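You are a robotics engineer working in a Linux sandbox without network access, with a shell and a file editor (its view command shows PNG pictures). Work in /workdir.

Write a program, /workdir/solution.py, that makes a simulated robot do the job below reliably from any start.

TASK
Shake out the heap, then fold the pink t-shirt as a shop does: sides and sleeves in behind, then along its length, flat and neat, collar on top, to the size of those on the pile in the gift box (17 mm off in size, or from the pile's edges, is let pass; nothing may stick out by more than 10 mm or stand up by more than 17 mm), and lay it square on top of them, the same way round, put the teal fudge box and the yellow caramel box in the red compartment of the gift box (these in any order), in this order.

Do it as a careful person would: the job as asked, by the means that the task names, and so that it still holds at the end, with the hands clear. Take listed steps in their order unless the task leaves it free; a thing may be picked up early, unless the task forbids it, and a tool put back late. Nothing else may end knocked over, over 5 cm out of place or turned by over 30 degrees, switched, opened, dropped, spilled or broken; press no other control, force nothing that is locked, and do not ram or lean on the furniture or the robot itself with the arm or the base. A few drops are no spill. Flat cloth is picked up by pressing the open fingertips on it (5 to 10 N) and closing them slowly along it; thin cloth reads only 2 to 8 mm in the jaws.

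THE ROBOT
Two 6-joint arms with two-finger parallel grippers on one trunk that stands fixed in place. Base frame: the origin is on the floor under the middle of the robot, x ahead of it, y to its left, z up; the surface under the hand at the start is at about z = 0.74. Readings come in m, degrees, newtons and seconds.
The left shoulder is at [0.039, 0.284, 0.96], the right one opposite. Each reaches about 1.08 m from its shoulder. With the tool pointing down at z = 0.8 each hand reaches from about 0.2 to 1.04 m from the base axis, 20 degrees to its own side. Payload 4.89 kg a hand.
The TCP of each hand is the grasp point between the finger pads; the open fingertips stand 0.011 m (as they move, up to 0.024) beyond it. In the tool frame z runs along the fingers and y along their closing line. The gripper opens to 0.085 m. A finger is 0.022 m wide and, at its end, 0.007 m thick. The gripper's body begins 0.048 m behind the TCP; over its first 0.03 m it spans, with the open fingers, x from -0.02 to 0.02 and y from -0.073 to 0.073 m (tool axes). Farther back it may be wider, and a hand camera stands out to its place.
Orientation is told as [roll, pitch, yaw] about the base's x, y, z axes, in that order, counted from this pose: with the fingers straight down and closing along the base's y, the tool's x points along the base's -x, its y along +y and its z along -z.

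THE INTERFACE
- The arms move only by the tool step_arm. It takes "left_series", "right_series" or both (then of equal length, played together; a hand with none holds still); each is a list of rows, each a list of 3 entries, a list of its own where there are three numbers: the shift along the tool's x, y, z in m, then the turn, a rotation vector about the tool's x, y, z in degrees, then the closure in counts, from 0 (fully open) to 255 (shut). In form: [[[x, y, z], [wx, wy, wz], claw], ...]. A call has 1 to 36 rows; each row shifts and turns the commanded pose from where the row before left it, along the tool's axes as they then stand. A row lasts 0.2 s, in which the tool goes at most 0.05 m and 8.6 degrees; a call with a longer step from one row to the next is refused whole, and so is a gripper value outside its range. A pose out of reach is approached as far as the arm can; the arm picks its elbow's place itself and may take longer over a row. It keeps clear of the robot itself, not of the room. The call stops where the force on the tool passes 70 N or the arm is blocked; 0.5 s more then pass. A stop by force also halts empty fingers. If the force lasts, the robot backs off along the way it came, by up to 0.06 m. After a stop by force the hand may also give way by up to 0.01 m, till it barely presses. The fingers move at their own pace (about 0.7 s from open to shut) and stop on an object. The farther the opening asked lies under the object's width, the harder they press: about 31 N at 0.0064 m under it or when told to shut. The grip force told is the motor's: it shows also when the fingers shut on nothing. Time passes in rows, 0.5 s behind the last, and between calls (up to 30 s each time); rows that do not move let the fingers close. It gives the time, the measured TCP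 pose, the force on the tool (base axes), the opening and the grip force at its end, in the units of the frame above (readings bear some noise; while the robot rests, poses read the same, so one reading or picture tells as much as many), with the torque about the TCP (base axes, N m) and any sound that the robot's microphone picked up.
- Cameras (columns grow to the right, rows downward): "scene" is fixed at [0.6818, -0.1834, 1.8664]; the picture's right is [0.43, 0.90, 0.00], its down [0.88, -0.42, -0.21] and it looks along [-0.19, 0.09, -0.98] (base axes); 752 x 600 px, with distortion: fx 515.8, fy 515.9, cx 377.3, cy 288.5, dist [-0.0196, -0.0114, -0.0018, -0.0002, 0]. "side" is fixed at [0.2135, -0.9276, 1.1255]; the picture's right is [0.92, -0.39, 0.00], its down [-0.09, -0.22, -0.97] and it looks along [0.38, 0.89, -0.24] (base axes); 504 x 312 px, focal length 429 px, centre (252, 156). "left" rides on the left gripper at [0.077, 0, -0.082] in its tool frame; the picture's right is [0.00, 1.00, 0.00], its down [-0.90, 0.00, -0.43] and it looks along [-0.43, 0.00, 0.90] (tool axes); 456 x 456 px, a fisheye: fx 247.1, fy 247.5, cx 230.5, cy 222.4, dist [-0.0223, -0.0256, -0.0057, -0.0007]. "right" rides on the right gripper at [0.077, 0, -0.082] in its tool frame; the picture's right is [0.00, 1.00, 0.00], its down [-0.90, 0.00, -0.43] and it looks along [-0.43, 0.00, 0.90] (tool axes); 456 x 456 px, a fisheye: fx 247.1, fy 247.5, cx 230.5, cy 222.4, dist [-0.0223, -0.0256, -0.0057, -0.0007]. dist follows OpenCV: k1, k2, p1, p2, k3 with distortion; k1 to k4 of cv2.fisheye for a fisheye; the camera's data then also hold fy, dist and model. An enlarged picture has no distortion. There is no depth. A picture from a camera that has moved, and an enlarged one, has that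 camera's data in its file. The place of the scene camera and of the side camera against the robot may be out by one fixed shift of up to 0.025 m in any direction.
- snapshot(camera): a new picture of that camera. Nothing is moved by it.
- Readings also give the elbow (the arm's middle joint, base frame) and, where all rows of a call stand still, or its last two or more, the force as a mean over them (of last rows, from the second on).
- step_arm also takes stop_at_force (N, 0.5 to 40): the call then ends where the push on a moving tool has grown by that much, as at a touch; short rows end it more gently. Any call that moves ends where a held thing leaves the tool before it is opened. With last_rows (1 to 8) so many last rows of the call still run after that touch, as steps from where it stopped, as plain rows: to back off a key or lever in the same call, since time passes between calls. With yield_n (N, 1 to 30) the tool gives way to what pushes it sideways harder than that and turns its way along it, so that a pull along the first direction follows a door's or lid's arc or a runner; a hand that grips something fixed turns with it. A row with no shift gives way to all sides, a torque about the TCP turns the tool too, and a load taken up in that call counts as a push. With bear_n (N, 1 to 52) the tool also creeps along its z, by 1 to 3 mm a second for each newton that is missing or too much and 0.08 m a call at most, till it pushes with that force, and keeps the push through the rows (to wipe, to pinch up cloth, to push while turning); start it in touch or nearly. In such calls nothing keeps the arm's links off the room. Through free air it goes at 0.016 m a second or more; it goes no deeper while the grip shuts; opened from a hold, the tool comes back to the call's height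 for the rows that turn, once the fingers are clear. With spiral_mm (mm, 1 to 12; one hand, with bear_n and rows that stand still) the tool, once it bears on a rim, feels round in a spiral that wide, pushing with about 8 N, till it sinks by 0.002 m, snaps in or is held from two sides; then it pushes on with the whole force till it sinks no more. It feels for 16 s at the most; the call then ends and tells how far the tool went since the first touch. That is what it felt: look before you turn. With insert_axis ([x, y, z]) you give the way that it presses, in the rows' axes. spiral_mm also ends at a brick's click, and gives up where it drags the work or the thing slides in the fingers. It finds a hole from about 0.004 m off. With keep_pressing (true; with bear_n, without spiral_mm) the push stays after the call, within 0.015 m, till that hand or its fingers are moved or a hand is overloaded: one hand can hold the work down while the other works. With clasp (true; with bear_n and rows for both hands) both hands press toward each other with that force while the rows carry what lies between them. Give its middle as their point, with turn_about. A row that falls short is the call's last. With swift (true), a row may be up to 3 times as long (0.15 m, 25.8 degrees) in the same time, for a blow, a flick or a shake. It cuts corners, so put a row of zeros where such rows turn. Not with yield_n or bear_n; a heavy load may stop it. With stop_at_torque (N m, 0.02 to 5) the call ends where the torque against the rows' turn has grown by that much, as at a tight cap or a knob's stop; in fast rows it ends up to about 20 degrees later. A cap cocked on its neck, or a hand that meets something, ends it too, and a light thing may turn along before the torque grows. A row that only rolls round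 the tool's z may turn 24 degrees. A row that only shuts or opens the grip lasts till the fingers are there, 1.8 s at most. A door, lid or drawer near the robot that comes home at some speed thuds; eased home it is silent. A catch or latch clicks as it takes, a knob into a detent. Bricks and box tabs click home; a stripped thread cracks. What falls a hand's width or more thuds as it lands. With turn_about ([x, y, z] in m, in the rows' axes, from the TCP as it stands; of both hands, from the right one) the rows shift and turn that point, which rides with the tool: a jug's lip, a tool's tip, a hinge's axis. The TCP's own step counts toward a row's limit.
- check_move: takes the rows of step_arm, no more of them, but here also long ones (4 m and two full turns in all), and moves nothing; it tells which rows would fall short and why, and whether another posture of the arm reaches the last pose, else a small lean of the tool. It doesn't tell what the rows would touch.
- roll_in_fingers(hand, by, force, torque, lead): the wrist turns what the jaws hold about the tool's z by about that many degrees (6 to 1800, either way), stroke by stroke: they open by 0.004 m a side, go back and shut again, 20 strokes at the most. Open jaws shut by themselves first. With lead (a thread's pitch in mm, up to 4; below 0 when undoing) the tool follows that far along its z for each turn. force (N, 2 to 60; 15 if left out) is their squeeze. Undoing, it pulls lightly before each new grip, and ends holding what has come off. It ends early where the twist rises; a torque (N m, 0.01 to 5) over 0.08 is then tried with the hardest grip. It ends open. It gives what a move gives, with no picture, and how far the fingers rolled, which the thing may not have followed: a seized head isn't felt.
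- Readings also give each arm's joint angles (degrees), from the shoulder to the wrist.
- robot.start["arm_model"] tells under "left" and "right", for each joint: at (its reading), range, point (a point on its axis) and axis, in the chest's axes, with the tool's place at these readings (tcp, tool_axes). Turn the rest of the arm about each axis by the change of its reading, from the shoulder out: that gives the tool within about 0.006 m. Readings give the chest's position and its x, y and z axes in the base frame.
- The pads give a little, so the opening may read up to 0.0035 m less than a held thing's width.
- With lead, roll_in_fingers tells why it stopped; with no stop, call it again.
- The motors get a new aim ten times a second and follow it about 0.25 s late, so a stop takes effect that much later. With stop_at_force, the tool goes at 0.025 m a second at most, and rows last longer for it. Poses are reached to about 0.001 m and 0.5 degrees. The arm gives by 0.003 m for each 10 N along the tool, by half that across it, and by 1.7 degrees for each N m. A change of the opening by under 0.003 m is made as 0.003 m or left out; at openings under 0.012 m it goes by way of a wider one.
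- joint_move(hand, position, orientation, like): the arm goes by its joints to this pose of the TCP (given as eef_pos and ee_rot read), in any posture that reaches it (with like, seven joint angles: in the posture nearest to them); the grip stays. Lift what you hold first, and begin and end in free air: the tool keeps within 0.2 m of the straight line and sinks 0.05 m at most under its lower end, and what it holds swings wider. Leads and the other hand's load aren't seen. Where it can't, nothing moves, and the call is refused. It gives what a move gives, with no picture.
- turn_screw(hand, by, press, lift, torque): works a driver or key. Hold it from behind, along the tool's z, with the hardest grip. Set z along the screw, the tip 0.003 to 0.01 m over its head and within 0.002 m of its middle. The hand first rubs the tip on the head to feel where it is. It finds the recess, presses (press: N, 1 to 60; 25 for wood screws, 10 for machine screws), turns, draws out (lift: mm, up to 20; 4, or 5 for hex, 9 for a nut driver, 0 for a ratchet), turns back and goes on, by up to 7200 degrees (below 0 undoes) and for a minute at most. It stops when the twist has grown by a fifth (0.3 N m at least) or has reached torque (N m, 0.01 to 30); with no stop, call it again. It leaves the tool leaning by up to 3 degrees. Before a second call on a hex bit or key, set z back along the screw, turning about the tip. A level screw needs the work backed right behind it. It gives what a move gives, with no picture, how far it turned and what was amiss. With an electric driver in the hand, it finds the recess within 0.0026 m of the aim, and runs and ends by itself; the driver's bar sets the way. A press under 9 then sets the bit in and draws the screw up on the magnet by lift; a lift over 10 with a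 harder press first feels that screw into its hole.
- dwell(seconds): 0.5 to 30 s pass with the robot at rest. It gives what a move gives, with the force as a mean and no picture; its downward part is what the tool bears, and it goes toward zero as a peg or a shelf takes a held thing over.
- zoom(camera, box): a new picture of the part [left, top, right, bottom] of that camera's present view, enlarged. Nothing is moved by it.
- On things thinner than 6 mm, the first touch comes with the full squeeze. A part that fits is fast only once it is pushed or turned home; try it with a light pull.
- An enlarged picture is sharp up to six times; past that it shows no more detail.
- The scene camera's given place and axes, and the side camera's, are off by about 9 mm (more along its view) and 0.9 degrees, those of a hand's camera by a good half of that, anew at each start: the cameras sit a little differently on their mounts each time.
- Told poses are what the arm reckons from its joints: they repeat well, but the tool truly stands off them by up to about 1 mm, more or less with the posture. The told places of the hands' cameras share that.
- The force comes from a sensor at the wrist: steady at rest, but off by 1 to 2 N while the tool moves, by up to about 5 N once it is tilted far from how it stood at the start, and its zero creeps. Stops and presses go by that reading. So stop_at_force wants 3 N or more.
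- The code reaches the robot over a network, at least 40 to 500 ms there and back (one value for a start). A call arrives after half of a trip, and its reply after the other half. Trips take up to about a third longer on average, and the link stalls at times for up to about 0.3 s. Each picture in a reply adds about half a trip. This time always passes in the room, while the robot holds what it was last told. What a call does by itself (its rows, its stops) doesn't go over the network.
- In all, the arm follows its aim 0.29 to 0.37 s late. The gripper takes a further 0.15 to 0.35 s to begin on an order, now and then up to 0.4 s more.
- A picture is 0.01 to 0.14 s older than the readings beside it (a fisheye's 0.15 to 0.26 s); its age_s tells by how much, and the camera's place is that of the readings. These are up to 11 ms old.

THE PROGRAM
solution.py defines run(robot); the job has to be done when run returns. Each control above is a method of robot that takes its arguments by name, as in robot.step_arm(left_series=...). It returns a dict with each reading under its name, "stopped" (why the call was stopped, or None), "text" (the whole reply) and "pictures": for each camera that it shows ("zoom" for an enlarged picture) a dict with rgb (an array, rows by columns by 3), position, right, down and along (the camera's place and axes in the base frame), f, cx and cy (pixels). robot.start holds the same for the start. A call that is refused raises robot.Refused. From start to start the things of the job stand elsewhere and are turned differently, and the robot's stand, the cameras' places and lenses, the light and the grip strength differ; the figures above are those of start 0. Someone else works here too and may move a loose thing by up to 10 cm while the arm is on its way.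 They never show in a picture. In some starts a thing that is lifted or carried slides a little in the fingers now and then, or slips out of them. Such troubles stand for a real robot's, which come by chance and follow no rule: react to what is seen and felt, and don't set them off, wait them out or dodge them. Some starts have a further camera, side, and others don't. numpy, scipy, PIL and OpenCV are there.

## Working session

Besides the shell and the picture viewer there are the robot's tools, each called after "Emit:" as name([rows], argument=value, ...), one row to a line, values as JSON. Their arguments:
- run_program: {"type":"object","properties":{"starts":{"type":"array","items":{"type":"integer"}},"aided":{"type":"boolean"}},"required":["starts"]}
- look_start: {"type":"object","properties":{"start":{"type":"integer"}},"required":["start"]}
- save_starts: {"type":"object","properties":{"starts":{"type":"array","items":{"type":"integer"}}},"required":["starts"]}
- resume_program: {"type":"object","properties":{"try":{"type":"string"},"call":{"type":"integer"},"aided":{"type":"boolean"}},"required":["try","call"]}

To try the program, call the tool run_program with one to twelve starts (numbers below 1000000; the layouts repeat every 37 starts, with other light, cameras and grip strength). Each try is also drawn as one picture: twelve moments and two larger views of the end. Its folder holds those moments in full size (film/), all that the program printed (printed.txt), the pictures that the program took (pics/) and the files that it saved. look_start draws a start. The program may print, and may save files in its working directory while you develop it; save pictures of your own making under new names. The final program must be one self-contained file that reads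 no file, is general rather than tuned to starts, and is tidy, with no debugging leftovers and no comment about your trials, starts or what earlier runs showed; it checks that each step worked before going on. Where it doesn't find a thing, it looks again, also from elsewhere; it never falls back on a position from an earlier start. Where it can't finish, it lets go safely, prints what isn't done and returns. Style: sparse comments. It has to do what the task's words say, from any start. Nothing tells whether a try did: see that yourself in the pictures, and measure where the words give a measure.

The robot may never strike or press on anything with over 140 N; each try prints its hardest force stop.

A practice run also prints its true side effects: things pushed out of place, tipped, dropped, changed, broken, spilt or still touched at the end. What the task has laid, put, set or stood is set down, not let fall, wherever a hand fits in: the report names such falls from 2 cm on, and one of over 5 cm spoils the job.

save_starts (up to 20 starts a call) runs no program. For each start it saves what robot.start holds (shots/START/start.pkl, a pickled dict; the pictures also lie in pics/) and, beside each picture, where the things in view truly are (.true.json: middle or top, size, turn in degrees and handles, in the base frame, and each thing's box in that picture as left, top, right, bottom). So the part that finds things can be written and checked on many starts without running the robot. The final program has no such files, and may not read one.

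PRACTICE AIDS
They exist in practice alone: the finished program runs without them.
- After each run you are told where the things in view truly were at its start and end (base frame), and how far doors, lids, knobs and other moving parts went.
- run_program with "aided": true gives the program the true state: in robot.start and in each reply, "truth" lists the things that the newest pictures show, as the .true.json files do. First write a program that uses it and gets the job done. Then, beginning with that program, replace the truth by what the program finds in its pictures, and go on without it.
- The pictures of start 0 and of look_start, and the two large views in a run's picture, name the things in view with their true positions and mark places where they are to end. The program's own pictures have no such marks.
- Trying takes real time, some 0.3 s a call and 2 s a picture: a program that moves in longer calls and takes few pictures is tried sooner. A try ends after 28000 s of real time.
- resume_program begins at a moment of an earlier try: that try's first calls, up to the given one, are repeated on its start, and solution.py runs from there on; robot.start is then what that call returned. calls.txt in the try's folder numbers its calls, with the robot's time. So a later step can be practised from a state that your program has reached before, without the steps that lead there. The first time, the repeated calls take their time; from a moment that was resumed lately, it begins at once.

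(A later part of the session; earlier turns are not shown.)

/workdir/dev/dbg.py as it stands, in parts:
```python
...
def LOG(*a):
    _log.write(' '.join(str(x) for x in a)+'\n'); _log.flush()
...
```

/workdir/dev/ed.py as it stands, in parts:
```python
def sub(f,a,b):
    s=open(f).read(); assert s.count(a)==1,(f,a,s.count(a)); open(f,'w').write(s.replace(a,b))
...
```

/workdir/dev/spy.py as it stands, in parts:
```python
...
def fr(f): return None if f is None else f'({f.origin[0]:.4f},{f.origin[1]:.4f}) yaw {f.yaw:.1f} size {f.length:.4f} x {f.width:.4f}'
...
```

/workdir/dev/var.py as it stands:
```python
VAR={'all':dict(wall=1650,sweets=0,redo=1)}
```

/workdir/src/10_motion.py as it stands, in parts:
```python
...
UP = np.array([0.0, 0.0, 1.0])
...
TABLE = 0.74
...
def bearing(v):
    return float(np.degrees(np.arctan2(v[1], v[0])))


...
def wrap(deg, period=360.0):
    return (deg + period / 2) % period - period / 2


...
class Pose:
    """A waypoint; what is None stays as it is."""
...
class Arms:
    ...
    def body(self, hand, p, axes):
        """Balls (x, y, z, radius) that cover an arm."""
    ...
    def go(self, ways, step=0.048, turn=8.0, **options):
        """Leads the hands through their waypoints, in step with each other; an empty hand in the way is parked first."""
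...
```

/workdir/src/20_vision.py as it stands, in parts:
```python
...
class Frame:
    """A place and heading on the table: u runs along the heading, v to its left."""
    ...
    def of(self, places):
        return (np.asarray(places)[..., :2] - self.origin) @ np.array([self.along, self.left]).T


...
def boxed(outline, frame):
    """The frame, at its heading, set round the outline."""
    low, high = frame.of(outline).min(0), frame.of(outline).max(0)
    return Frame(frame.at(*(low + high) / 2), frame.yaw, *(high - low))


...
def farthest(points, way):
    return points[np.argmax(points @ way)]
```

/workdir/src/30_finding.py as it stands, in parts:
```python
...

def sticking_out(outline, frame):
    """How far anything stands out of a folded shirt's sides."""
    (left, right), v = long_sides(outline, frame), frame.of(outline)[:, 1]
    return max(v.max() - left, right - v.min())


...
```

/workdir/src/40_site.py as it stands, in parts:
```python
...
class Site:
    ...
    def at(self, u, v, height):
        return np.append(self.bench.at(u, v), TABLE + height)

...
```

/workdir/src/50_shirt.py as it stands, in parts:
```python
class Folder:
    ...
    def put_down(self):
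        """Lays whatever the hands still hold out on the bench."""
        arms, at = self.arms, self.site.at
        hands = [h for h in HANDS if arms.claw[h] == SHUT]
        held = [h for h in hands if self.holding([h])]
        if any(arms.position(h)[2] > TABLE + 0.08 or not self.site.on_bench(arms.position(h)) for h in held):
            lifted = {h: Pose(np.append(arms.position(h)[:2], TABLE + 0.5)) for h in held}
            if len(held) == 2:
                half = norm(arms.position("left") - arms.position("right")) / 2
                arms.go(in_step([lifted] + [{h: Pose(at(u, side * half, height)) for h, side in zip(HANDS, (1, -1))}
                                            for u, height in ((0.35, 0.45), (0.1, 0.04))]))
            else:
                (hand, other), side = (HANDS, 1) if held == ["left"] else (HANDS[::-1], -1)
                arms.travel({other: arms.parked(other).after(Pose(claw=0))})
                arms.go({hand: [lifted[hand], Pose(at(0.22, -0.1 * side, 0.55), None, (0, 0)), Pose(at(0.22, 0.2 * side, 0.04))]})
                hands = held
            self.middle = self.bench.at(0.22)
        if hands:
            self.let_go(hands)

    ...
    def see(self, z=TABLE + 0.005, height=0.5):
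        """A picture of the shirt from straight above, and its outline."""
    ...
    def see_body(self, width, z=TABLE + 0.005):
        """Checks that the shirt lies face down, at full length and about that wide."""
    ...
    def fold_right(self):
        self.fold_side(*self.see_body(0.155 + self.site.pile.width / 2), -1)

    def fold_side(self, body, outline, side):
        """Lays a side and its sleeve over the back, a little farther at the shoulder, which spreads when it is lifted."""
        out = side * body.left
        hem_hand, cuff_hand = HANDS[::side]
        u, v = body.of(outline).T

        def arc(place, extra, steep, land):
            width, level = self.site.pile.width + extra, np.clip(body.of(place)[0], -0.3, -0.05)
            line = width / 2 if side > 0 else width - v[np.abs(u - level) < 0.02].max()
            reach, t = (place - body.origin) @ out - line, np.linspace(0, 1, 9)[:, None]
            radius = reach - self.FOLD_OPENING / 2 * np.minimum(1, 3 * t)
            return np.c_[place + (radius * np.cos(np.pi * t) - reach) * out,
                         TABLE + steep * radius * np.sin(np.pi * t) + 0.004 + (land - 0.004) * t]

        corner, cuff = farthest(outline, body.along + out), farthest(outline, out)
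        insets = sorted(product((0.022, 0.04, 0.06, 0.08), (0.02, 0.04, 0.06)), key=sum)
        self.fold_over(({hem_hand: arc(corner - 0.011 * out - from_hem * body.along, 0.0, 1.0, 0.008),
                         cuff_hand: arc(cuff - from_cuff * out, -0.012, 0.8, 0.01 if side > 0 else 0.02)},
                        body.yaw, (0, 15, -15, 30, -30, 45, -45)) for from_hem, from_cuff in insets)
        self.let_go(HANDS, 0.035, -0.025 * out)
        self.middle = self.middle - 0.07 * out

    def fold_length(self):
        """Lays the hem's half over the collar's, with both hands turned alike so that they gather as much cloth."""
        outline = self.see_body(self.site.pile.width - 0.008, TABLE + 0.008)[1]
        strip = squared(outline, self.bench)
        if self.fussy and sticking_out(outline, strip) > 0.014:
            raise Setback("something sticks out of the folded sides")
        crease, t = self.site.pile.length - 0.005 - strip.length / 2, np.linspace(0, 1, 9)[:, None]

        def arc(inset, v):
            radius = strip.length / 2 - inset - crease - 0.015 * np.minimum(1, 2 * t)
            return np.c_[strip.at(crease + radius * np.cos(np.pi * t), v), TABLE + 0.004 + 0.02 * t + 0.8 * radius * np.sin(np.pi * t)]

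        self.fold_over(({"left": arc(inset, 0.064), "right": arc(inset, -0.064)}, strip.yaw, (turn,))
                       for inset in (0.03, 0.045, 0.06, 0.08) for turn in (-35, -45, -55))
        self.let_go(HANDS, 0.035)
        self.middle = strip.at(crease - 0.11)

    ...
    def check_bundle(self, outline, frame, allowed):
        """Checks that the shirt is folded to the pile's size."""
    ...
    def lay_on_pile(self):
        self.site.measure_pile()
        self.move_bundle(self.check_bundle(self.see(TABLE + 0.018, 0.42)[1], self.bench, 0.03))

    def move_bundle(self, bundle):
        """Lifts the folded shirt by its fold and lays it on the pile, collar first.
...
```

```bash
cd /workdir && python3 dev/bund.py 034 && sed -n '/def fold_length/,/def astride/p' old/src_032/50_shirt.py && sed -n '/def lay_on_pile/,/def pat/p' old/src_032/50_shirt.py; cat dev/spy.py
```

```text
    def fold_length(self):
        """Lays the collar's half over the hem's, first drawing the strip nearer where the reach asks for it."""
        outline = self.see_body(self.site.pile.width - 0.008, TABLE + 0.008)[1]
        strip = squared(outline, self.bench)
        if self.fussy and sticking_out(outline, strip) > 0.014:
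            raise Setback("something sticks out of the folded sides")
        half, inset = 0.068, 0.034
        grip = Frame(strip.at(inset - strip.length / 2), strip.yaw)
        self.pinch_across(grip, half, 0.04, TABLE + 0.006)
        radius = self.site.pile.length - inset
        pull = np.clip(1.3 * (norm(grip.at(2 * radius) - self.arms.base["left"][:2]) - 0.93), 0, 0.14)
        way = [(-0.005, 0.02), (-pull, 0.02)] if pull > 0.02 else []
        crease = radius + (way[-1][0] if way else 0)
        for t in np.linspace(0.1, 1, 10):
            way.append((crease - (radius - 0.025 * min(1, 2 * t)) * np.cos(np.pi * t),
                        0.008 + 0.02 * t + 0.75 * (radius - 0.025) * np.sin(np.pi * t)))
        self.middle = grip.at(crease + 0.11)
        self.carry([self.pair(grip, u, TABLE + height, half + 0.001) for u, height in way], step=0.04)
        self.let_go(HANDS, 0.035, 0.04 * strip.along)

    def see_bundle(self, view, outline, frame, z, allowed):
        """Checks that the shirt lies print up, folded to the pile's size."""
        pile, bundle = self.site.pile, squared(outline, frame)
        if print_area(view, outline, z) < 0.0015 or sticking_out(outline, bundle) > allowed:
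            raise Setback("it isn't folded neatly")
        if max(abs(bundle.length + 0.003 - pile.length), abs(bundle.width + 0.003 - pile.width)) > allowed + 0.002:
            raise Setback("it isn't folded to size")
        return bundle

    def lay_on_pile(self):
        self.site.measure_pile()
        z = TABLE + 0.018
        view, outline = self.see(z, 0.42)
        self.move_bundle(self.see_bundle(view, outline, self.bench, z, 0.03))

    def move_bundle(self, bundle):
        """Lifts the folded shirt by its fold and lays it on the pile, collar first.

        The hands keep their sideways lean throughout, since a change shears the hanging shirt. Where they can't get
        over the pile's far end, they swing the collar out to it.
        """
        pile, half = self.site.pile, 0.064
        hanging, start, end = pile.length - 0.03, pile.length / 2 + 0.012, 0.031 - pile.length / 2
        choices = [(start, 30)] + [(u, 45) for u in np.arange(0.005, end, -0.01)]
        far, rolls = next(((u, rolls) for u, most in choices if (rolls := self.rolls_for(u, half, most))), (end, (15, 45)))

        def holding(frame, way):
            return [self.pair(frame, u, PILE_TOP + height, half, rolls) for u, height in way]

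        grip, low = Frame(bundle.at(0.017 - bundle.length / 2), bundle.yaw), TABLE - PILE_TOP
        self.pinch_across(grip, half, 0.05, TABLE + 0.006, rolls)
        self.middle = bundle.origin
        self.carry(holding(grip, ((0.03, low + 0.07), (0.15, low + 0.21), (0.17, hanging + 0.04))))
        self.middle = pile.origin
        if far == start:
            self.carry(holding(pile, [(start, hanging + 0.04)] + [(start, hanging + 0.02)] * 3), step=0.035)
            way = ((start - 0.015, hanging), (start - 0.065, hanging - 0.025), (end + 0.025, 0.05), (end, 0.015))
        else:
            self.carry(holding(pile, [(far, hanging + 0.035)] * 3), step=0.035)
            swing = ((-0.08, 0.035), (-0.16, 0.035), (-0.08, 0.035), (0.0, 0.015), (-0.04, -0.115), (-0.08, -0.165))
            self.carry(holding(pile, [(far + du, hanging + dz) for du, dz in swing]), step=0.147, turn=25.0)
            way = [(end, 0.015)]
        self.carry(holding(pile, way), step=0.03)
        self.let_go(HANDS, 0.045)

    def pat(self):
        """Pats the shirt flat with the left hand's open fingertips, from the fold to the shoulders."""
        arms, pile, way = self.arms, self.site.pile, []
        lean = norm(arms.reaching("left", np.append(pile.at(0.072), PILE_TOP + 0.05)))
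        outward = bearing(pile.origin - arms.base["left"][:2])
        yaw = pile.yaw if lean < 8 else outward if lean < 33 else outward + 174
        for row, (u, depth) in enumerate(((-0.095, 0.007), (-0.03, 0.009), (0.005, 0.011), (0.04, 0.011), (0.072, 0.01))):
            for v in (0.023, -0.023)[::1 if row % 2 else -1]:
                high, low = (arms.tips_at("left", pile.at(u, v), PILE_TOP + z, yaw, (0, 0), 0.085) for z in (0.05, depth))
                if norm(high.lean) < 58:
                    way += [high, high, low, low, high]
        if way:
            arms.travel({"left": way[0].after(Pose(claw=0)), "right": arms.parked("right")})
            arms.go({"left": way})

    def check_pile(self):
        """Checks the shirt against the pile's edges."""
        z, view = PILE_TOP + 0.016, self.site.follow_box()
        pile, outline = self.site.pile, find_cloth(view, self.site.pile.origin, 0.3, z=z)
        if outline is None:
            raise Setback("it isn't on the pile")
        bundle = self.see_bundle(view, outline, pile, z, 0.012)
        u, v = pile.of(outline).T
        off = np.array([u.max(), -u.min(), v.max(), -v.min()]) - np.repeat([pile.length, pile.width], 2) / 2
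        if off.max() > 0.010 or off.min() < -0.015 or abs(bundle.yaw - pile.yaw) > 4:
            raise Setback("it doesn't lie square on the pile")
    def lay_on_pile(self):
        self.site.measure_pile()
        z = TABLE + 0.018
        view, outline = self.see(z, 0.42)
        self.move_bundle(self.see_bundle(view, outline, self.bench, z, 0.03))

    def move_bundle(self, bundle):
        """Lifts the folded shirt by its fold and lays it on the pile, collar first.

        The hands keep their sideways lean throughout, since a change shears the hanging shirt. Where they can't get
        over the pile's far end, they swing the collar out to it.
        """
        pile, half = self.site.pile, 0.064
        hanging, start, end = pile.length - 0.03, pile.length / 2 + 0.012, 0.031 - pile.length / 2
        choices = [(start, 30)] + [(u, 45) for u in np.arange(0.005, end, -0.01)]
        far, rolls = next(((u, rolls) for u, most in choices if (rolls := self.rolls_for(u, half, most))), (end, (15, 45)))

        def holding(frame, way):
            return [self.pair(frame, u, PILE_TOP + height, half, rolls) for u, height in way]

        grip, low = Frame(bundle.at(0.017 - bundle.length / 2), bundle.yaw), TABLE - PILE_TOP
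        self.pinch_across(grip, half, 0.05, TABLE + 0.006, rolls)
        self.middle = bundle.origin
        self.carry(holding(grip, ((0.03, low + 0.07), (0.15, low + 0.21), (0.17, hanging + 0.04))))
        self.middle = pile.origin
        if far == start:
            self.carry(holding(pile, [(start, hanging + 0.04)] + [(start, hanging + 0.02)] * 3), step=0.035)
            way = ((start - 0.015, hanging), (start - 0.065, hanging - 0.025), (end + 0.025, 0.05), (end, 0.015))
        else:
            self.carry(holding(pile, [(far, hanging + 0.035)] * 3), step=0.035)
            swing = ((-0.08, 0.035), (-0.16, 0.035), (-0.08, 0.035), (0.0, 0.015), (-0.04, -0.115), (-0.08, -0.165))
            self.carry(holding(pile, [(far + du, hanging + dz) for du, dz in swing]), step=0.147, turn=25.0)
            way = [(end, 0.015)]
        self.carry(holding(pile, way), step=0.03)
        self.let_go(HANDS, 0.045)

    def pat(self):

import pickle, traceback
_run=run
class G: views={}; last=None; robot=None; site=None; V={}
def wrapm(cls,name,after=None,before=None):
    f=getattr(cls,name)
    def g(s,*a,**k):
        if before: before(s,*a,**k)
        r=f(s,*a,**k)
        if after: after(s,r,*a,**k)
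        return r
    g.__name__=name; setattr(cls,name,g)
def fr(f): return None if f is None else f'({f.origin[0]:.4f},{f.origin[1]:.4f}) yaw {f.yaw:.1f} size {f.length:.4f} x {f.width:.4f}'
def _gap(A,ways,**kw):
    still={h:(A.position(h),A.axes(h)) for h in HANDS}
    g=min(A.gap({**still,**t}) for t,_ in A.path({h:w if isinstance(w,list) else [w] for h,w in ways.items()},0.05,15.0))
    if g<0.02: LOG('  gap',round(g,3))
wrapm(Arms,'go',before=_gap)
def _view(s,v,h):
    G.last=v; G.views[G.robot.n]=dict(v.__dict__)
wrapm(Eyes,'view',_view)
def plan(c,half,z,yaw): cv2.imwrite(f'plan_{G.robot.n:03d}.png',G.last.plan(Grid(c,half,0.001,yaw),z)[:,:,::-1])
def extra(p,half,cams=('side',)):
    for name in cams:
        c=G.robot.start['pictures'].get(name)
        if not c: continue
        v=View(c); u=v.project(p); r=half*c['f']/norm(p-v.position); H,Wd=v.rgb.shape[:2]; ry=r*(0.6 if name=='side' else 0.9)
        box=[int(x) for x in (max(0,u[0]-r),max(0,u[1]-ry),min(Wd,u[0]+r),min(H,u[1]+ry))]
        if box[2]-box[0]>30 and box[3]-box[1]>30:
            cv2.imwrite(f'{name}_{G.robot.n:03d}.png',G.robot.zoom(camera=name,box=box)['pictures']['zoom']['rgb'][:,:,::-1])
wrapm(Eyes,'true_height',lambda s,r,h,*a: LOG('HEIGHT',h,s.offset[h].round(4)))
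def _site(s,r,a): G.site=s; LOG('SITE',{h:o.round(4) for h,o in s.eyes.offset.items()},'bench',fr(s.bench),'edge',fr(s.edge)); LOG('STYLE',round(s.hem_line,3),'bench',s.bench.origin.round(3),round(s.bench.yaw))
wrapm(Site,'__init__',_site)
wrapm(Site,'measure_pile',lambda s,r: LOG('PILE',fr(s.pile),'| COMP',fr(s.compartment)))
def _follow(s,r,*a): LOG('FOLLOW',fr(s.pile),'| COMP',fr(s.compartment)); plan(s.pile.at(-0.06),0.24,PILE_TOP+0.018,s.pile.yaw)
wrapm(Site,'follow_box',_follow)
def _see(s,r,z=0.745,h=0):
    plan(s.middle,0.3,z,s.bench.yaw); q=s.bench.of(r[1]); LOG('SEEN',q.min(0).round(3),q.max(0).round(3),'body',fr(b:=body_of(r[1],s.bench)),b and 'lop %.3f'%lopsided(r[1],b))
wrapm(Folder,'see',_see)
wrapm(Folder,'fold_grips',lambda s,r,*a: r and LOG('GRIPS',a[2] if len(a[2])==1 else '',r and {h:(round(y),l.round()) for h,(y,l) in r.items()}))
def _bundle(s,o,frame,*a):
    b=squared(o,frame); LOG('BUNDLE',fr(b),'out %.4f'%sticking_out(o,b),'vs pile',G.site.pile.of(b.origin).round(4),round(b.yaw-G.site.pile.yaw,1))
wrapm(Folder,'check_bundle',before=_bundle)
for _n in 'take_up shake_by_one_hand take_second_cuff shake_by_both_hands smooth fold_left fold_right fold_length lay_on_pile pat check_pile take_from_box draw_nearer put_down'.split():
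    wrapm(Folder,_n,before=lambda s,*a,_n=_n: LOG('STEP',_n,'call',G.robot.n))
wrapm(Folder,'see_laid',lambda s,r,*a: plan(s.middle+0.05*s.bench.left,0.3,0.75,s.bench.yaw))
wrapm(Packer,'move',before=lambda s,h,l,p,*a: LOG('MOVE',h,p.round(3),a))
def _locate(s,r,c):
    T=G.robot.T and G.robot.th(c); LOG('LID',c,r[0],fr(r[1]),*(['err',(1000*r[1].of(T['centre'][:2])).round(1),round(wrap(r[1].yaw-T['yaw'],180),1)] if T else []))
wrapm(Packer,'locate',_locate)
_fc=find_cuff
def find_cuff(*a):
    r=_fc(*a); LOG('CUFF %.1f'%r[0],fr(r[1]),r[2]); return r
_si=Setback.__init__
def _init(s,*a): _si(s,*a); LOG('SETBACK',type(s).__name__,*a)
Setback.__init__=_init
def main(robot): _run(robot)
def run(robot):
    G.robot=robot=Spy(robot)
    try: main(robot)
    except Exception:
        LOG(traceback.format_exc())
        if type(robot.r).__name__=='Fake': raise
    finally: pickle.dump(G.views,open('views.pkl','wb'))
```

View /workdir/dev/v.jpg

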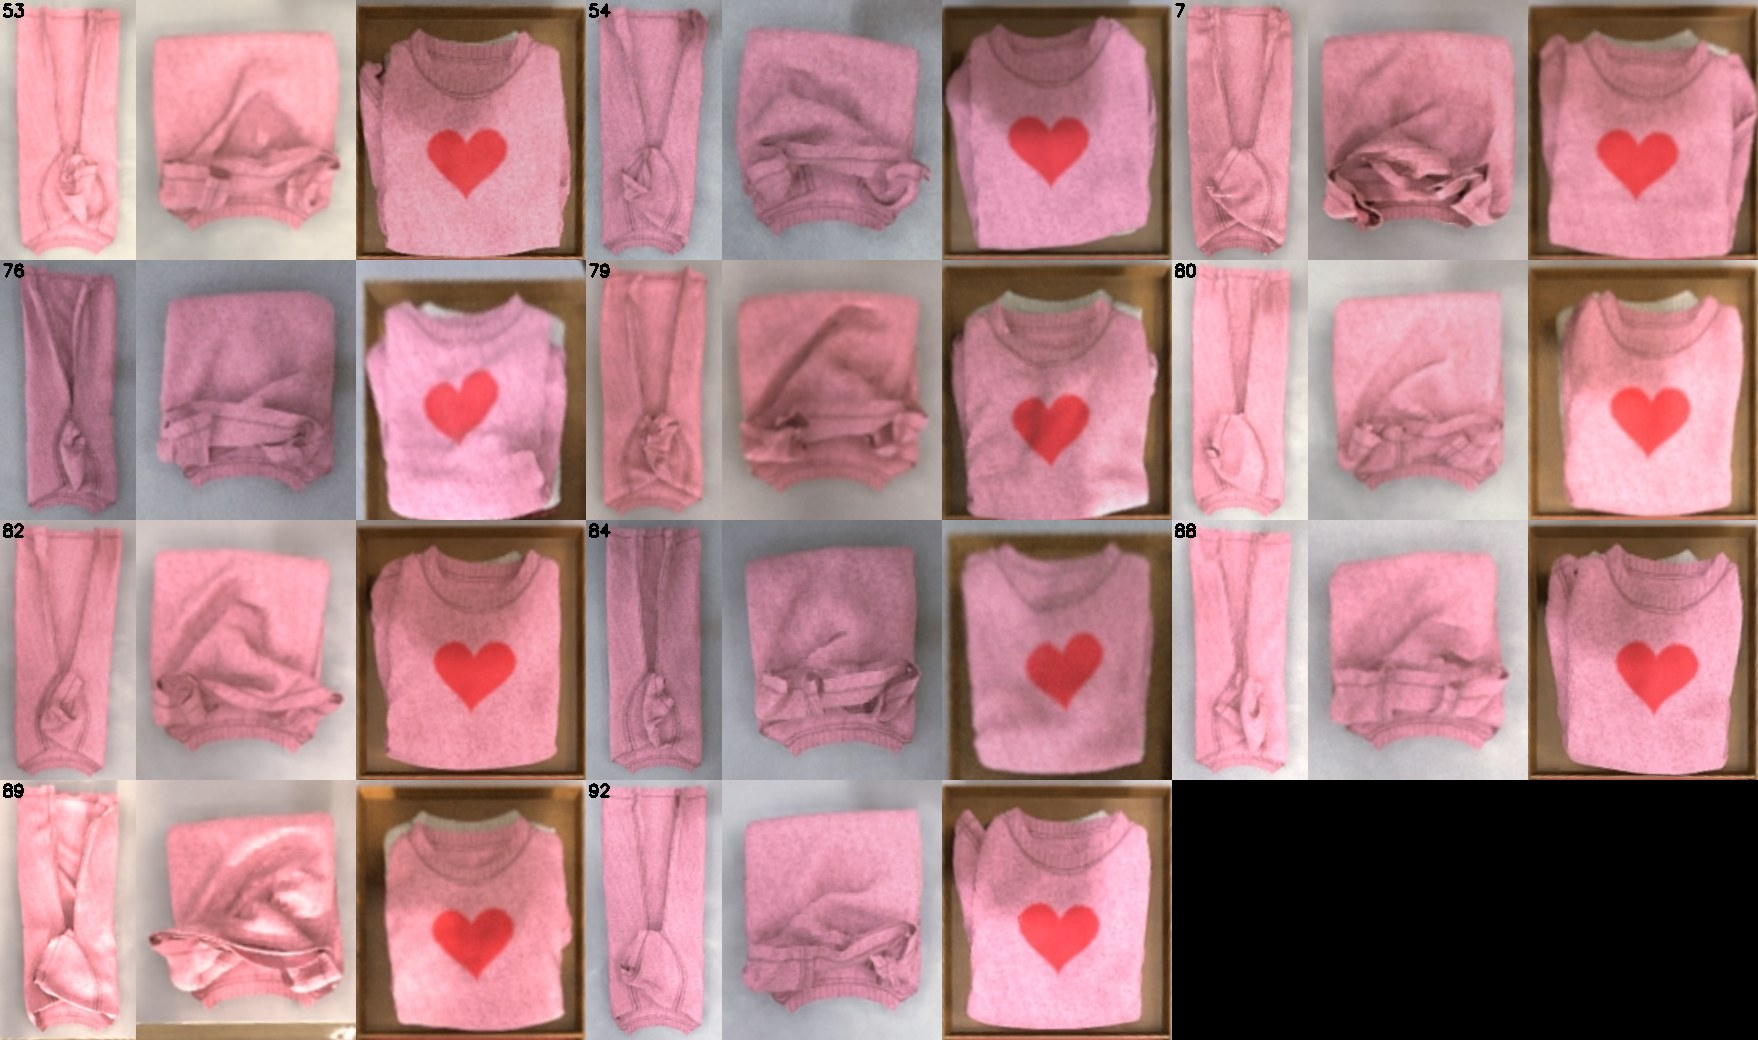

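```bash
cd /workdir && for d in runs/034_start*; do echo $d; grep -E "^(RESULT|EDGES|BUNDLE|GRIPS \(|STYLE)" $d/log.txt | cut -c1-190; done; cat dev/skew.py
```

```text
runs/034_start40
STYLE 0.43 bench [ 0.352 -0.169] 0
runs/034_start53
STYLE 0.43 bench [ 0.349 -0.22 ] 0
GRIPS (-35,) {'left': (-34, array([10., -7.])), 'right': (146, array([-10.,   7.]))}
BUNDLE (0.4824,-0.2245) yaw 0.4 size 0.1972 x 0.1867 out 0.0035 vs pile [-0.0856 -0.4046] -0.1
RESULT laid top 0.837 corners [[-107, 87], [-106, -85], [76, -88], [79, 113]] z [7, 31, 21, -5] hem [[79, 113], [63, -58]] neck [86. -3.]
EDGES [-15.  13.  19.   5.]
RESULT  top 0.828 corners [[-114, 84], [-115, -87], [85, -78], [78, 114]] z [15, 15, 13, -10] hem [[78, 114], [62, -56]] neck [90.  1.]
BUNDLE (0.5523,0.1856) yaw 6.0 size 0.2319 x 0.2054 out 0.0046 vs pile [-0.0124  0.0049] 5.6
runs/034_start54
STYLE 0.43 bench [ 0.427 -0.146] -1
GRIPS (-35,) {'left': (-37, array([10., -7.])), 'right': (143, array([-10.,   7.]))}
BUNDLE (0.5693,-0.1439) yaw 2.3 size 0.2067 x 0.1917 out 0.0116 vs pile [-0.1231 -0.4056] 5.0
RESULT laid top 0.832 corners [[-106, 80], [-92, -83], [100, -73], [74, 99]] z [21, 13, 10, 1] hem [[86, 81], [100, -49]] neck [95.  5.]
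EDGES [-3.  5. 17.  4.]
RESULT  top 0.826 corners [[-116, 81], [-96, -83], [99, -73], [93, 85]] z [12, 10, 9, 7] hem [[87, 84], [100, -49]] neck [96.  6.]
BUNDLE (0.7074,0.2602) yaw 1.0 size 0.2266 x 0.2088 out 0.0083 vs pile [-0.0044  0.0047] 3.7
runs/034_start7
STYLE 0.43 bench [ 0.349 -0.074] 0
GRIPS (-35,) {'left': (-35, array([10., -7.])), 'right': (145, array([-10.,   7.]))}
BUNDLE (0.4880,-0.0827) yaw 0.2 size 0.1998 x 0.1925 out 0.0014 vs pile [-0.1111 -0.4063] 3.2
RESULT laid top 0.831 corners [[-115, -81], [82, -102], [96, 93], [-99, 92]] z [20, -1, 11, 22] hem [[96, 89], [68, -97]] neck [82. -6.]
EDGES [-21.  15.   9.  20.]
RESULT  top 0.821 corners [[-125, -79], [79, -100], [93, 94], [-110, 92]] z [5, -10, 7, 18] hem [[94, 90], [66, -96]] neck [82. -5.]
BUNDLE (0.6009,0.3151) yaw -5.0 size 0.2234 x 0.2199 out 0.0073 vs pile [-0.0188 -0.0032] -2.1
runs/034_start76
STYLE 0.43 bench [ 0.495 -0.181] 1
GRIPS (-35,) {'left': (-33, array([ 28., -18.])), 'right': (147, array([-0.,  0.]))}
BUNDLE (0.6334,-0.1674) yaw -1.4 size 0.1995 x 0.1766 out 0.0036 vs pile [-0.1268 -0.4778] 40.1
RESULT laid top 0.84 corners [[-111, 77], [-100, -77], [71, -83], [92, 62]] z [13, 4, 8, 5] hem [[21, 78], [51, -74]] neck [81.  6.]
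EDGES [-20.  17.  13.   0.]
RESULT  top 0.834 corners [[-117, 81], [-111, -73], [77, -80], [92, 64]] z [10, 7, 3, 5] hem [[21, 78], [44, -77]] neck [83. 10.]
BUNDLE (1.0322,0.1232) yaw -37.8 size 0.2252 x 0.2019 out 0.0127 vs pile [-0.0201  0.004 ] 3.6
runs/034_start79
STYLE 0.43 bench [ 0.348 -0.149] -1
GRIPS (-35,) {'left': (-36, array([10., -7.])), 'right': (144, array([-10.,   7.]))}
BUNDLE (0.4833,-0.1550) yaw 1.7 size 0.2007 x 0.1866 out 0.0070 vs pile [-0.0352 -0.4033] 8.9
RESULT laid top 0.838 corners [[-100, -85], [70, -83], [74, 84], [-110, 86]] z [28, 5, 10, 23] hem [[74, 84], [41, -95]] neck [77.  7.]
EDGES [-22.  17.  11.   6.]
RESULT  top 0.829 corners [[-111, -87], [73, -82], [72, 89], [-121, 86]] z [15, 5, 5, 16] hem [[72, 89], [42, -95]] neck [81.  9.]
BUNDLE (0.5493,0.2449) yaw -5.7 size 0.2238 x 0.2071 out 0.0132 vs pile [-0.0199  0.0017] 1.5
runs/034_start80
STYLE 0.43 bench [ 0.37  -0.204] 1
GRIPS (-35,) {'left': (-36, array([10., -7.])), 'right': (144, array([-10.,   7.]))}
BUNDLE (0.5018,-0.2052) yaw 2.6 size 0.1990 x 0.1707 out 0.0023 vs pile [-0.1836 -0.4067] -0.1
RESULT laid top 0.836 corners [[-104, 79], [-105, -83], [73, -94], [95, 63]] z [20, 18, 22, 7] hem [[101, 54], [87, -72]] neck [ 79. -15.]
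EDGES [-18.  11. -12.   5.]
RESULT  top 0.828 corners [[-111, 78], [-114, -83], [76, -90], [88, 70]] z [9, 16, 23, 3] hem [[99, 50], [88, -75]] neck [ 81. -14.]
BUNDLE (0.6516,0.2022) yaw -0.2 size 0.2222 x 0.1811 out 0.0046 vs pile [-0.0152 -0.0066] -2.9
runs/034_start82
STYLE 0.43 bench [ 0.42  -0.186] -1
GRIPS (-35,) {'left': (-38, array([ 19., -15.])), 'right': (142, array([-0.,  0.]))}
BUNDLE (0.5554,-0.1838) yaw 1.6 size 0.2055 x 0.1911 out 0.0167 vs pile [-0.1617 -0.4025] 0.4
RESULT laid top 0.841 corners [[-94, 86], [-96, -82], [86, -82], [85, 89]] z [27, 20, 16, 7] hem [[96, 69], [83, -63]] neck [ 88. -11.]
EDGES [-12.   7.   7.  -4.]
RESULT  top 0.831 corners [[-101, 87], [-108, -73], [86, -85], [85, 90]] z [18, 12, 13, 6] hem [[97, 70], [84, -69]] neck [ 91. -11.]
BUNDLE (0.7000,0.2246) yaw 4.4 size 0.2242 x 0.1904 out 0.0048 vs pile [-0.0085  0.0028] 3.2
runs/034_start84
STYLE 0.43 bench [ 0.427 -0.119] 1
GRIPS (-35,) {'left': (-33, array([10., -7.])), 'right': (147, array([-10.,   7.]))}
BUNDLE (0.5625,-0.1117) yaw 2.9 size 0.2075 x 0.1707 out 0.0036 vs pile [-0.1134 -0.4878] 44.4
RESULT laid top 0.833 corners [[-103, 83], [-108, -79], [88, -92], [88, 91]] z [14, 23, 14, 11] hem [[91, 72], [79, -71]] neck [93. -4.]
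EDGES [-9.  9.  1.  0.]
RESULT  top 0.827 corners [[-112, 78], [-114, -79], [89, -90], [86, 91]] z [7, 18, 5, 11] hem [[91, 72], [77, -73]] neck [94. -2.]
BUNDLE (0.9644,0.1839) yaw -40.6 size 0.2313 x 0.1904 out 0.0051 vs pile [-0.0083 -0.0001] 0.9
runs/034_start88
STYLE 0.43 bench [ 0.347 -0.18 ] 0
GRIPS (-35,) {'left': (-35, array([10., -7.])), 'right': (145, array([-10.,   7.]))}
BUNDLE (0.4746,-0.1844) yaw 2.9 size 0.1998 x 0.1797 out 0.0067 vs pile [-0.0096 -0.4083] 7.1
RESULT laid top 0.838 corners [[-107, -76], [82, -95], [88, 90], [-93, 80]] z [29, 11, 6, 16] hem [[94, 82], [65, -35]] neck [ 87. -26.]
EDGES [-9. 11.  4.  6.]
RESULT  top 0.829 corners [[-116, -76], [102, -79], [89, 92], [-106, 75]] z [15, 3, 5, 5] hem [[94, 85], [67, -34]] neck [ 92. -25.]
BUNDLE (0.5044,0.2220) yaw -4.0 size 0.2307 x 0.1985 out 0.0073 vs pile [-0.0099 -0.0008] 0.2
runs/034_start89
STYLE 0.405 bench [ 0.569 -0.151] 0
GRIPS (-35,) {'left': (-33, array([ 33., -22.])), 'right': (147, array([ 20., -13.]))}
BUNDLE (0.6809,-0.1413) yaw 0.4 size 0.1944 x 0.1929 out 0.0192 vs pile [-0.1518 -0.3986] 4.4
RESULT laid top 0.843 corners [[-98, -88], [72, -83], [77, 67], [-101, 72]] z [27, 5, 4, 12] hem [[-84, 51], [-20, -70]] neck [75. -4.]
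EDGES [-22.   7.  -7.   6.]
RESULT  top 0.833 corners [[-106, -89], [75, -88], [79, 71], [-112, 73]] z [8, 5, 3, 7] hem [[-85, 50], [-20, -70]] neck [82.  1.]
BUNDLE (0.8455,0.2398) yaw -3.2 size 0.2137 x 0.1872 out 0.0076 vs pile [-0.0147 -0.0067] 0.8
runs/034_start92
STYLE 0.43 bench [ 0.354 -0.116] 0
GRIPS (-35,) {'left': (-34, array([10., -7.])), 'right': (146, array([-10.,   7.]))}
BUNDLE (0.4863,-0.1165) yaw -0.3 size 0.2017 x 0.1785 out 0.0016 vs pile [-0.099  -0.3956] 3.7
RESULT laid top 0.834 corners [[-99, -78], [80, -88], [96, 102], [-92, 89]] z [28, 16, 0, 24] hem [[96, 98], [78, -44]] neck [ 88. -11.]
EDGES [-14.   5.  11.  -1.]
RESULT  top 0.827 corners [[-108, -80], [81, -88], [95, 103], [-106, 84]] z [16, 11, -1, 11] hem [[96, 99], [82, -43]] neck [ 91. -10.]
BUNDLE (0.6044,0.2758) yaw -2.3 size 0.2225 x 0.1981 out 0.0087 vs pile [-0.0088  0.0041] 1.7
"""skew.py RUN..: where the neck and the hem lie against the hands, stage by stage"""
import sys,glob,re,numpy as np
def nums(l): return [eval(x) for x in re.findall(r'\[[^\[\]]*\]',l)]
tab=[]
for r in sys.argv[1:]:
  for d in sorted(glob.glob(f'/workdir/runs/{r}_start*')):
    L=R=T=None; step=''; kind=''; ev=[]; res=None
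    for l in open(d+'/log.txt'):
        if l.startswith('STEP'):
            step=l.split()[1]
            if step=='fold_length': ev=[]
        if l.startswith('['): kind='pinch' if 'bear_n' in l else 'move'; cur=dict(step=step,kind=kind); ev.append(cur)
        if l.startswith('     left'): cur['L']=np.array(nums(l)[0]); cur['lo']=float(l.split()[-2]); cur['lr']=nums(l)[1]; cur['lf']=nums(l)[2][2]
        if l.startswith('     right'): cur['R']=np.array(nums(l)[0]); cur['ro']=float(l.split()[-2]); cur['rf']=nums(l)[2][2]
        if l.startswith('    T'): T=np.array(nums(l))
        if ev and T is not None: ev[-1]['T']=T
        if l.startswith('RESULT  '):
            try:
                i=max(k for k,e in enumerate(ev) if e['step']=='fold_length' and e['kind']=='pinch'); j=max(k for k,e in enumerate(ev) if e['step']=='lay_on_pile' and e['kind']=='pinch')
                def rel(e,T):
                    m=(e['L']+e['R'])[:2]/2; y=(e['L']-e['R'])[:2]; y/=np.linalg.norm(y); return 1000*(T[4,:2]-m)@y, 1000*((T[0,:2]+T[1,:2])/2-m)@y
                a=rel(ev[i-1],ev[i-1]['T']); b=rel(ev[i+1],ev[i+1]['T']); c=rel(ev[j-1],ev[j-1]['T']); c2=rel(ev[j],ev[j]['T']); h=rel(ev[j+1],ev[j+1]['T'])
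                neck=float(l.split('neck')[1].strip(' []\n').split()[1])
                row=[a[0],b[0],c[0],c2[0],h[0],neck, a[1],b[1],c[1],h[1], 1e3*ev[i]['lo'],1e3*ev[i]['ro'],1e3*ev[j]['lo'],1e3*ev[j]['ro'],ev[j-1]['lf'],ev[j-1]['rf']]
                tab.append(row); print('%-12s'%d.split('/')[-1],'neck %4.0f %4.0f %4.0f %4.0f %4.0f %4.0f | hem %4.0f %4.0f %4.0f %4.0f | open %.1f %.1f  %.1f %.1f | %4.1f %4.1f'%tuple(row))
            except Exception as e: print(d,repr(e))
np.set_printoptions(precision=1,suppress=True,linewidth=200); print(np.mean(tab,0)); print(np.std(tab,0))
```

```bash
cd /workdir && cp -r src old/src_034 && cat > /tmp/e.py <<'EOF'
exec(open('dev/ed.py').read())
f='src/50_shirt.py'
sub(f,"from_hem * body.along, 0.0, 1.0, 0.008)","from_hem * body.along, -0.02, 1.0, 0.008)")
sub(f,"from_cuff * out, -0.012, 0.8","from_cuff * out, -0.014, 0.8")
sub(f,"Lays a side and its sleeve over the back, a little farther at the shoulder, which spreads when it is lifted.","Lays a side and its sleeve over the back, a little past the pile's width, since the ends spread when they hang.")
sub(f,"self.see_body(0.155 + self.site.pile.width / 2)","self.see_body(0.15 + self.site.pile.width / 2)")
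sub(f,"self.see_body(self.site.pile.width - 0.008, TABLE + 0.008)","self.see_body(self.site.pile.width - 0.015, TABLE + 0.008)")
sub(f,"self.site.pile.length - 0.005 - strip.length / 2","self.site.pile.length + 0.004 - strip.length / 2")
sub(f,'{"left": arc(inset, 0.064), "right": arc(inset, -0.064)}','{"left": arc(inset, 0.06), "right": arc(inset, -0.06)}')
sub(f,"for inset in (0.03, 0.045, 0.06, 0.08)","for inset in (0.022, 0.04, 0.06, 0.08)")
sub(f,"pile.length / 2 + 0.012, 0.031 - pile.length / 2","pile.length / 2 + 0.02, 0.039 - pile.length / 2")
sub(f,"""        self.move_bundle(self.check_bundle(self.see(TABLE + 0.018, 0.42)[1], self.bench, 0.03))
""","""        outline = self.see(TABLE + 0.018, 0.42)[1]
        self.move_bundle(collar_to_fold(outline, self.check_bundle(outline, self.bench, 0.035)))
""")
sub(f,"""                arms.go({hand: [lifted[hand], Pose(at(0.22, -0.1 * side, 0.55), None, (0, 0)), Pose(at(0.22, 0.2 * side, 0.04))]})
""","""                top = at(0.22, -0.1 * side, 0.58)
                arms.go({hand: [lifted[hand], Pose(top, None, (0, 0))]})
                arms.go({hand: [Pose(top - 0.1 * UP), Pose(top)] * 3 + [Pose()]}, step=0.101)
                arms.go({hand: Pose(at(0.22, 0.2 * side, 0.04))})
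""")
f='src/30_finding.py'
sub(f,"def sticking_out(",'''def collar_to_fold(outline, bundle):
    """The frame of a bundle that lies collar down, set on the line from its collar's middle to its fold's."""
    collar = sum(farthest(outline, 0.4 * side * bundle.left - bundle.along) for side in (1, -1)) / 2
    u, v = bundle.of(outline).T
    near_fold = v[np.abs(u - u.max() + 0.035) < 0.015]
    fold = bundle.at(u.max() - 0.035, (near_fold.min() + near_fold.max()) / 2)
    yaw = bundle.yaw + np.clip(wrap(bearing(fold - collar) - bundle.yaw), -8, 8)
    extent = boxed(outline, Frame(fold, yaw))
    return Frame(fold + (extent.origin - fold) @ extent.along * extent.along, yaw, extent.length, extent.width)


def sticking_out(''')
EOF
python3 /tmp/e.py && cat >> dev/spy.py <<'EOF'
_c2f=collar_to_fold
def collar_to_fold(o,b):
    r=_c2f(o,b); LOG('AXIS',fr(r),'turned %.1f'%(r.yaw-b.yaw),'shift %.4f'%b.of(r.origin)[1]); return r
EOF
echo "VAR={'all':dict(wall=1300,sweets=0,redo=0)}" > dev/var.py; ./build.sh dev/end.py dev/var.py; cat dev/dry.py | head -40; cat dev/sum.sh
```

```text
"""dry run of solution.py with a kinematic robot and made-up outlines"""
import sys,os,numpy as np
sys.path.insert(0,'/workdir/dev')
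from fake import Fake,FLAT,STRIP,sym,poly
os.makedirs('/tmp/fk',exist_ok=True); os.chdir('/tmp/fk')
for i in sys.argv[1:]:
    g={}; exec(open('/workdir/solution.py').read(),g); R=Fake(int(i)); R.start.setdefault('truth',[])
    T={t['name']:t for t in R.start['truth']}; Frame=g['Frame']; P=T.get('folded white t-shirt')
    import json,glob
    for f in glob.glob(f'/workdir/shots/{i}/pics/*.true.json'):
        for t in json.load(open(f))['things']: T.setdefault(t['name'],t)
    if i=='2': T['folded white t-shirt']=dict(name='folded white t-shirt',centre=[1.045,0.103,0.783],yaw=-131.0)
    R.start['truth']=list(T.values()); P=T['folded white t-shirt']; pile=Frame(P['centre'],P['yaw']+90,.229,.189); comp=Frame(pile.at(-.163),P['yaw']+180,.242,.056)
    g['find_box']=lambda *a:(pile,comp); g['refind_compartment']=lambda *a: comp; g['find_table_edge']=lambda *a: None; g['shift_between']=lambda *a: None
    def who():
        f=sys._getframe(); n=[]
        while f: n.append(f.f_code.co_name); f=f.f_back
        return n
    def cloth(view,around,*a,**k):
        n=who(); S=g['G'].site
        if S is None or 'take_up' in n: return poly([(.1,.1),(.1,-.1),(-.1,-.1),(-.1,.1)])+T['pink t-shirt']['centre'][:2]
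        B=S.bench
        if 'check_pile' in n: q=STRIP*(.53,1)*(-1,1)-(.113,0); B=pile
        elif 'take_far_end' in n: q=poly([(.2,-.3),(.3,0),(.3,.17),(.15,0)])
        elif 'shake_out' in n or 'smooth' in n: q=FLAT+(0.4,0)
        elif 'fold_left' in n: q=FLAT+(S.hem_line+.02,0)
        elif 'fold_right' in n: q=FLAT+(S.hem_line+.02,0); q[:,1]=np.minimum(q[:,1],.092)
        elif 'fold_length' in n: q=STRIP+(S.hem_line+.02,0)
        else: q=STRIP*(.53,1)+(.24,0)
        return B.at(q[:,:1],q[:,1:])
    g['find_cloth']=cloth; g['print_area']=lambda *a: 0.004 if 'check_pile' in who() else 0.0
    g['Packer'].pack=lambda *a: None
    g['run'](R); t=open('log.txt').read()
    print(i,'calls',g['G'].robot.n,'t',round(R.t),[l for l in t.split('\n') if l.startswith(('SETB','  gap','GRIPS ('))][:6],t.split('STEP ')[-1].split('\n')[0])
#!/bin/bash
cd /workdir
for d in runs/$1_start*; do echo "== $d $(grep -o 'wall [0-9]*' $d/log.txt | tail -1)"; grep -E "^(${2:-BUNDLE|EDGES|RESULT|SETB|.*Error|  gap|VAR|.*Late|     > .*(leant|blocked|reach|70)})" $d/log.txt | cut -c1-190; done
```

```bash
cd /workdir && time python3 dev/dry.py 0 1 2 3 5 8 15 16 17 18 2>&1 | cut -c1-260
```

```text
0 calls 93 t 193 ["GRIPS (-35,) {'left': (-35, array([10., -7.])), 'right': (145, array([-10.,   7.]))}"] check_pile call 87
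1 calls 93 t 193 ["GRIPS (-35,) {'left': (-35, array([10., -7.])), 'right': (145, array([-10.,   7.]))}"] check_pile call 87
2 calls 94 t 196 ["GRIPS (-35,) {'left': (-36, array([ 32., -24.])), 'right': (144, array([-0.,  0.]))}"] check_pile call 88
3 calls 93 t 193 ["GRIPS (-35,) {'left': (-35, array([10., -7.])), 'right': (145, array([-10.,   7.]))}"] check_pile call 87
5 calls 93 t 192 ["GRIPS (-35,) {'left': (-35, array([10., -7.])), 'right': (145, array([-10.,   7.]))}"] check_pile call 87
8 calls 93 t 193 ["GRIPS (-35,) {'left': (-35, array([ 20., -14.])), 'right': (145, array([-0.,  0.]))}"] check_pile call 87
15 calls 94 t 197 ["GRIPS (-35,) {'left': (-35, array([ 33., -23.])), 'right': (145, array([ 20., -14.]))}"] check_pile call 88
16 calls 93 t 192 ["GRIPS (-35,) {'left': (-35, array([10., -7.])), 'right': (145, array([-10.,   7.]))}"] check_pile call 87
17 calls 93 t 194 ["GRIPS (-35,) {'left': (-35, array([10., -7.])), 'right': (145, array([-10.,   7.]))}"] check_pile call 87
18 calls 93 t 193 ["GRIPS (-35,) {'left': (-35, array([10., -7.])), 'right': (145, array([-10.,   7.]))}"] check_pile call 87
real	0m45.334s
user	0m43.750s
sys	0m1.794s
```

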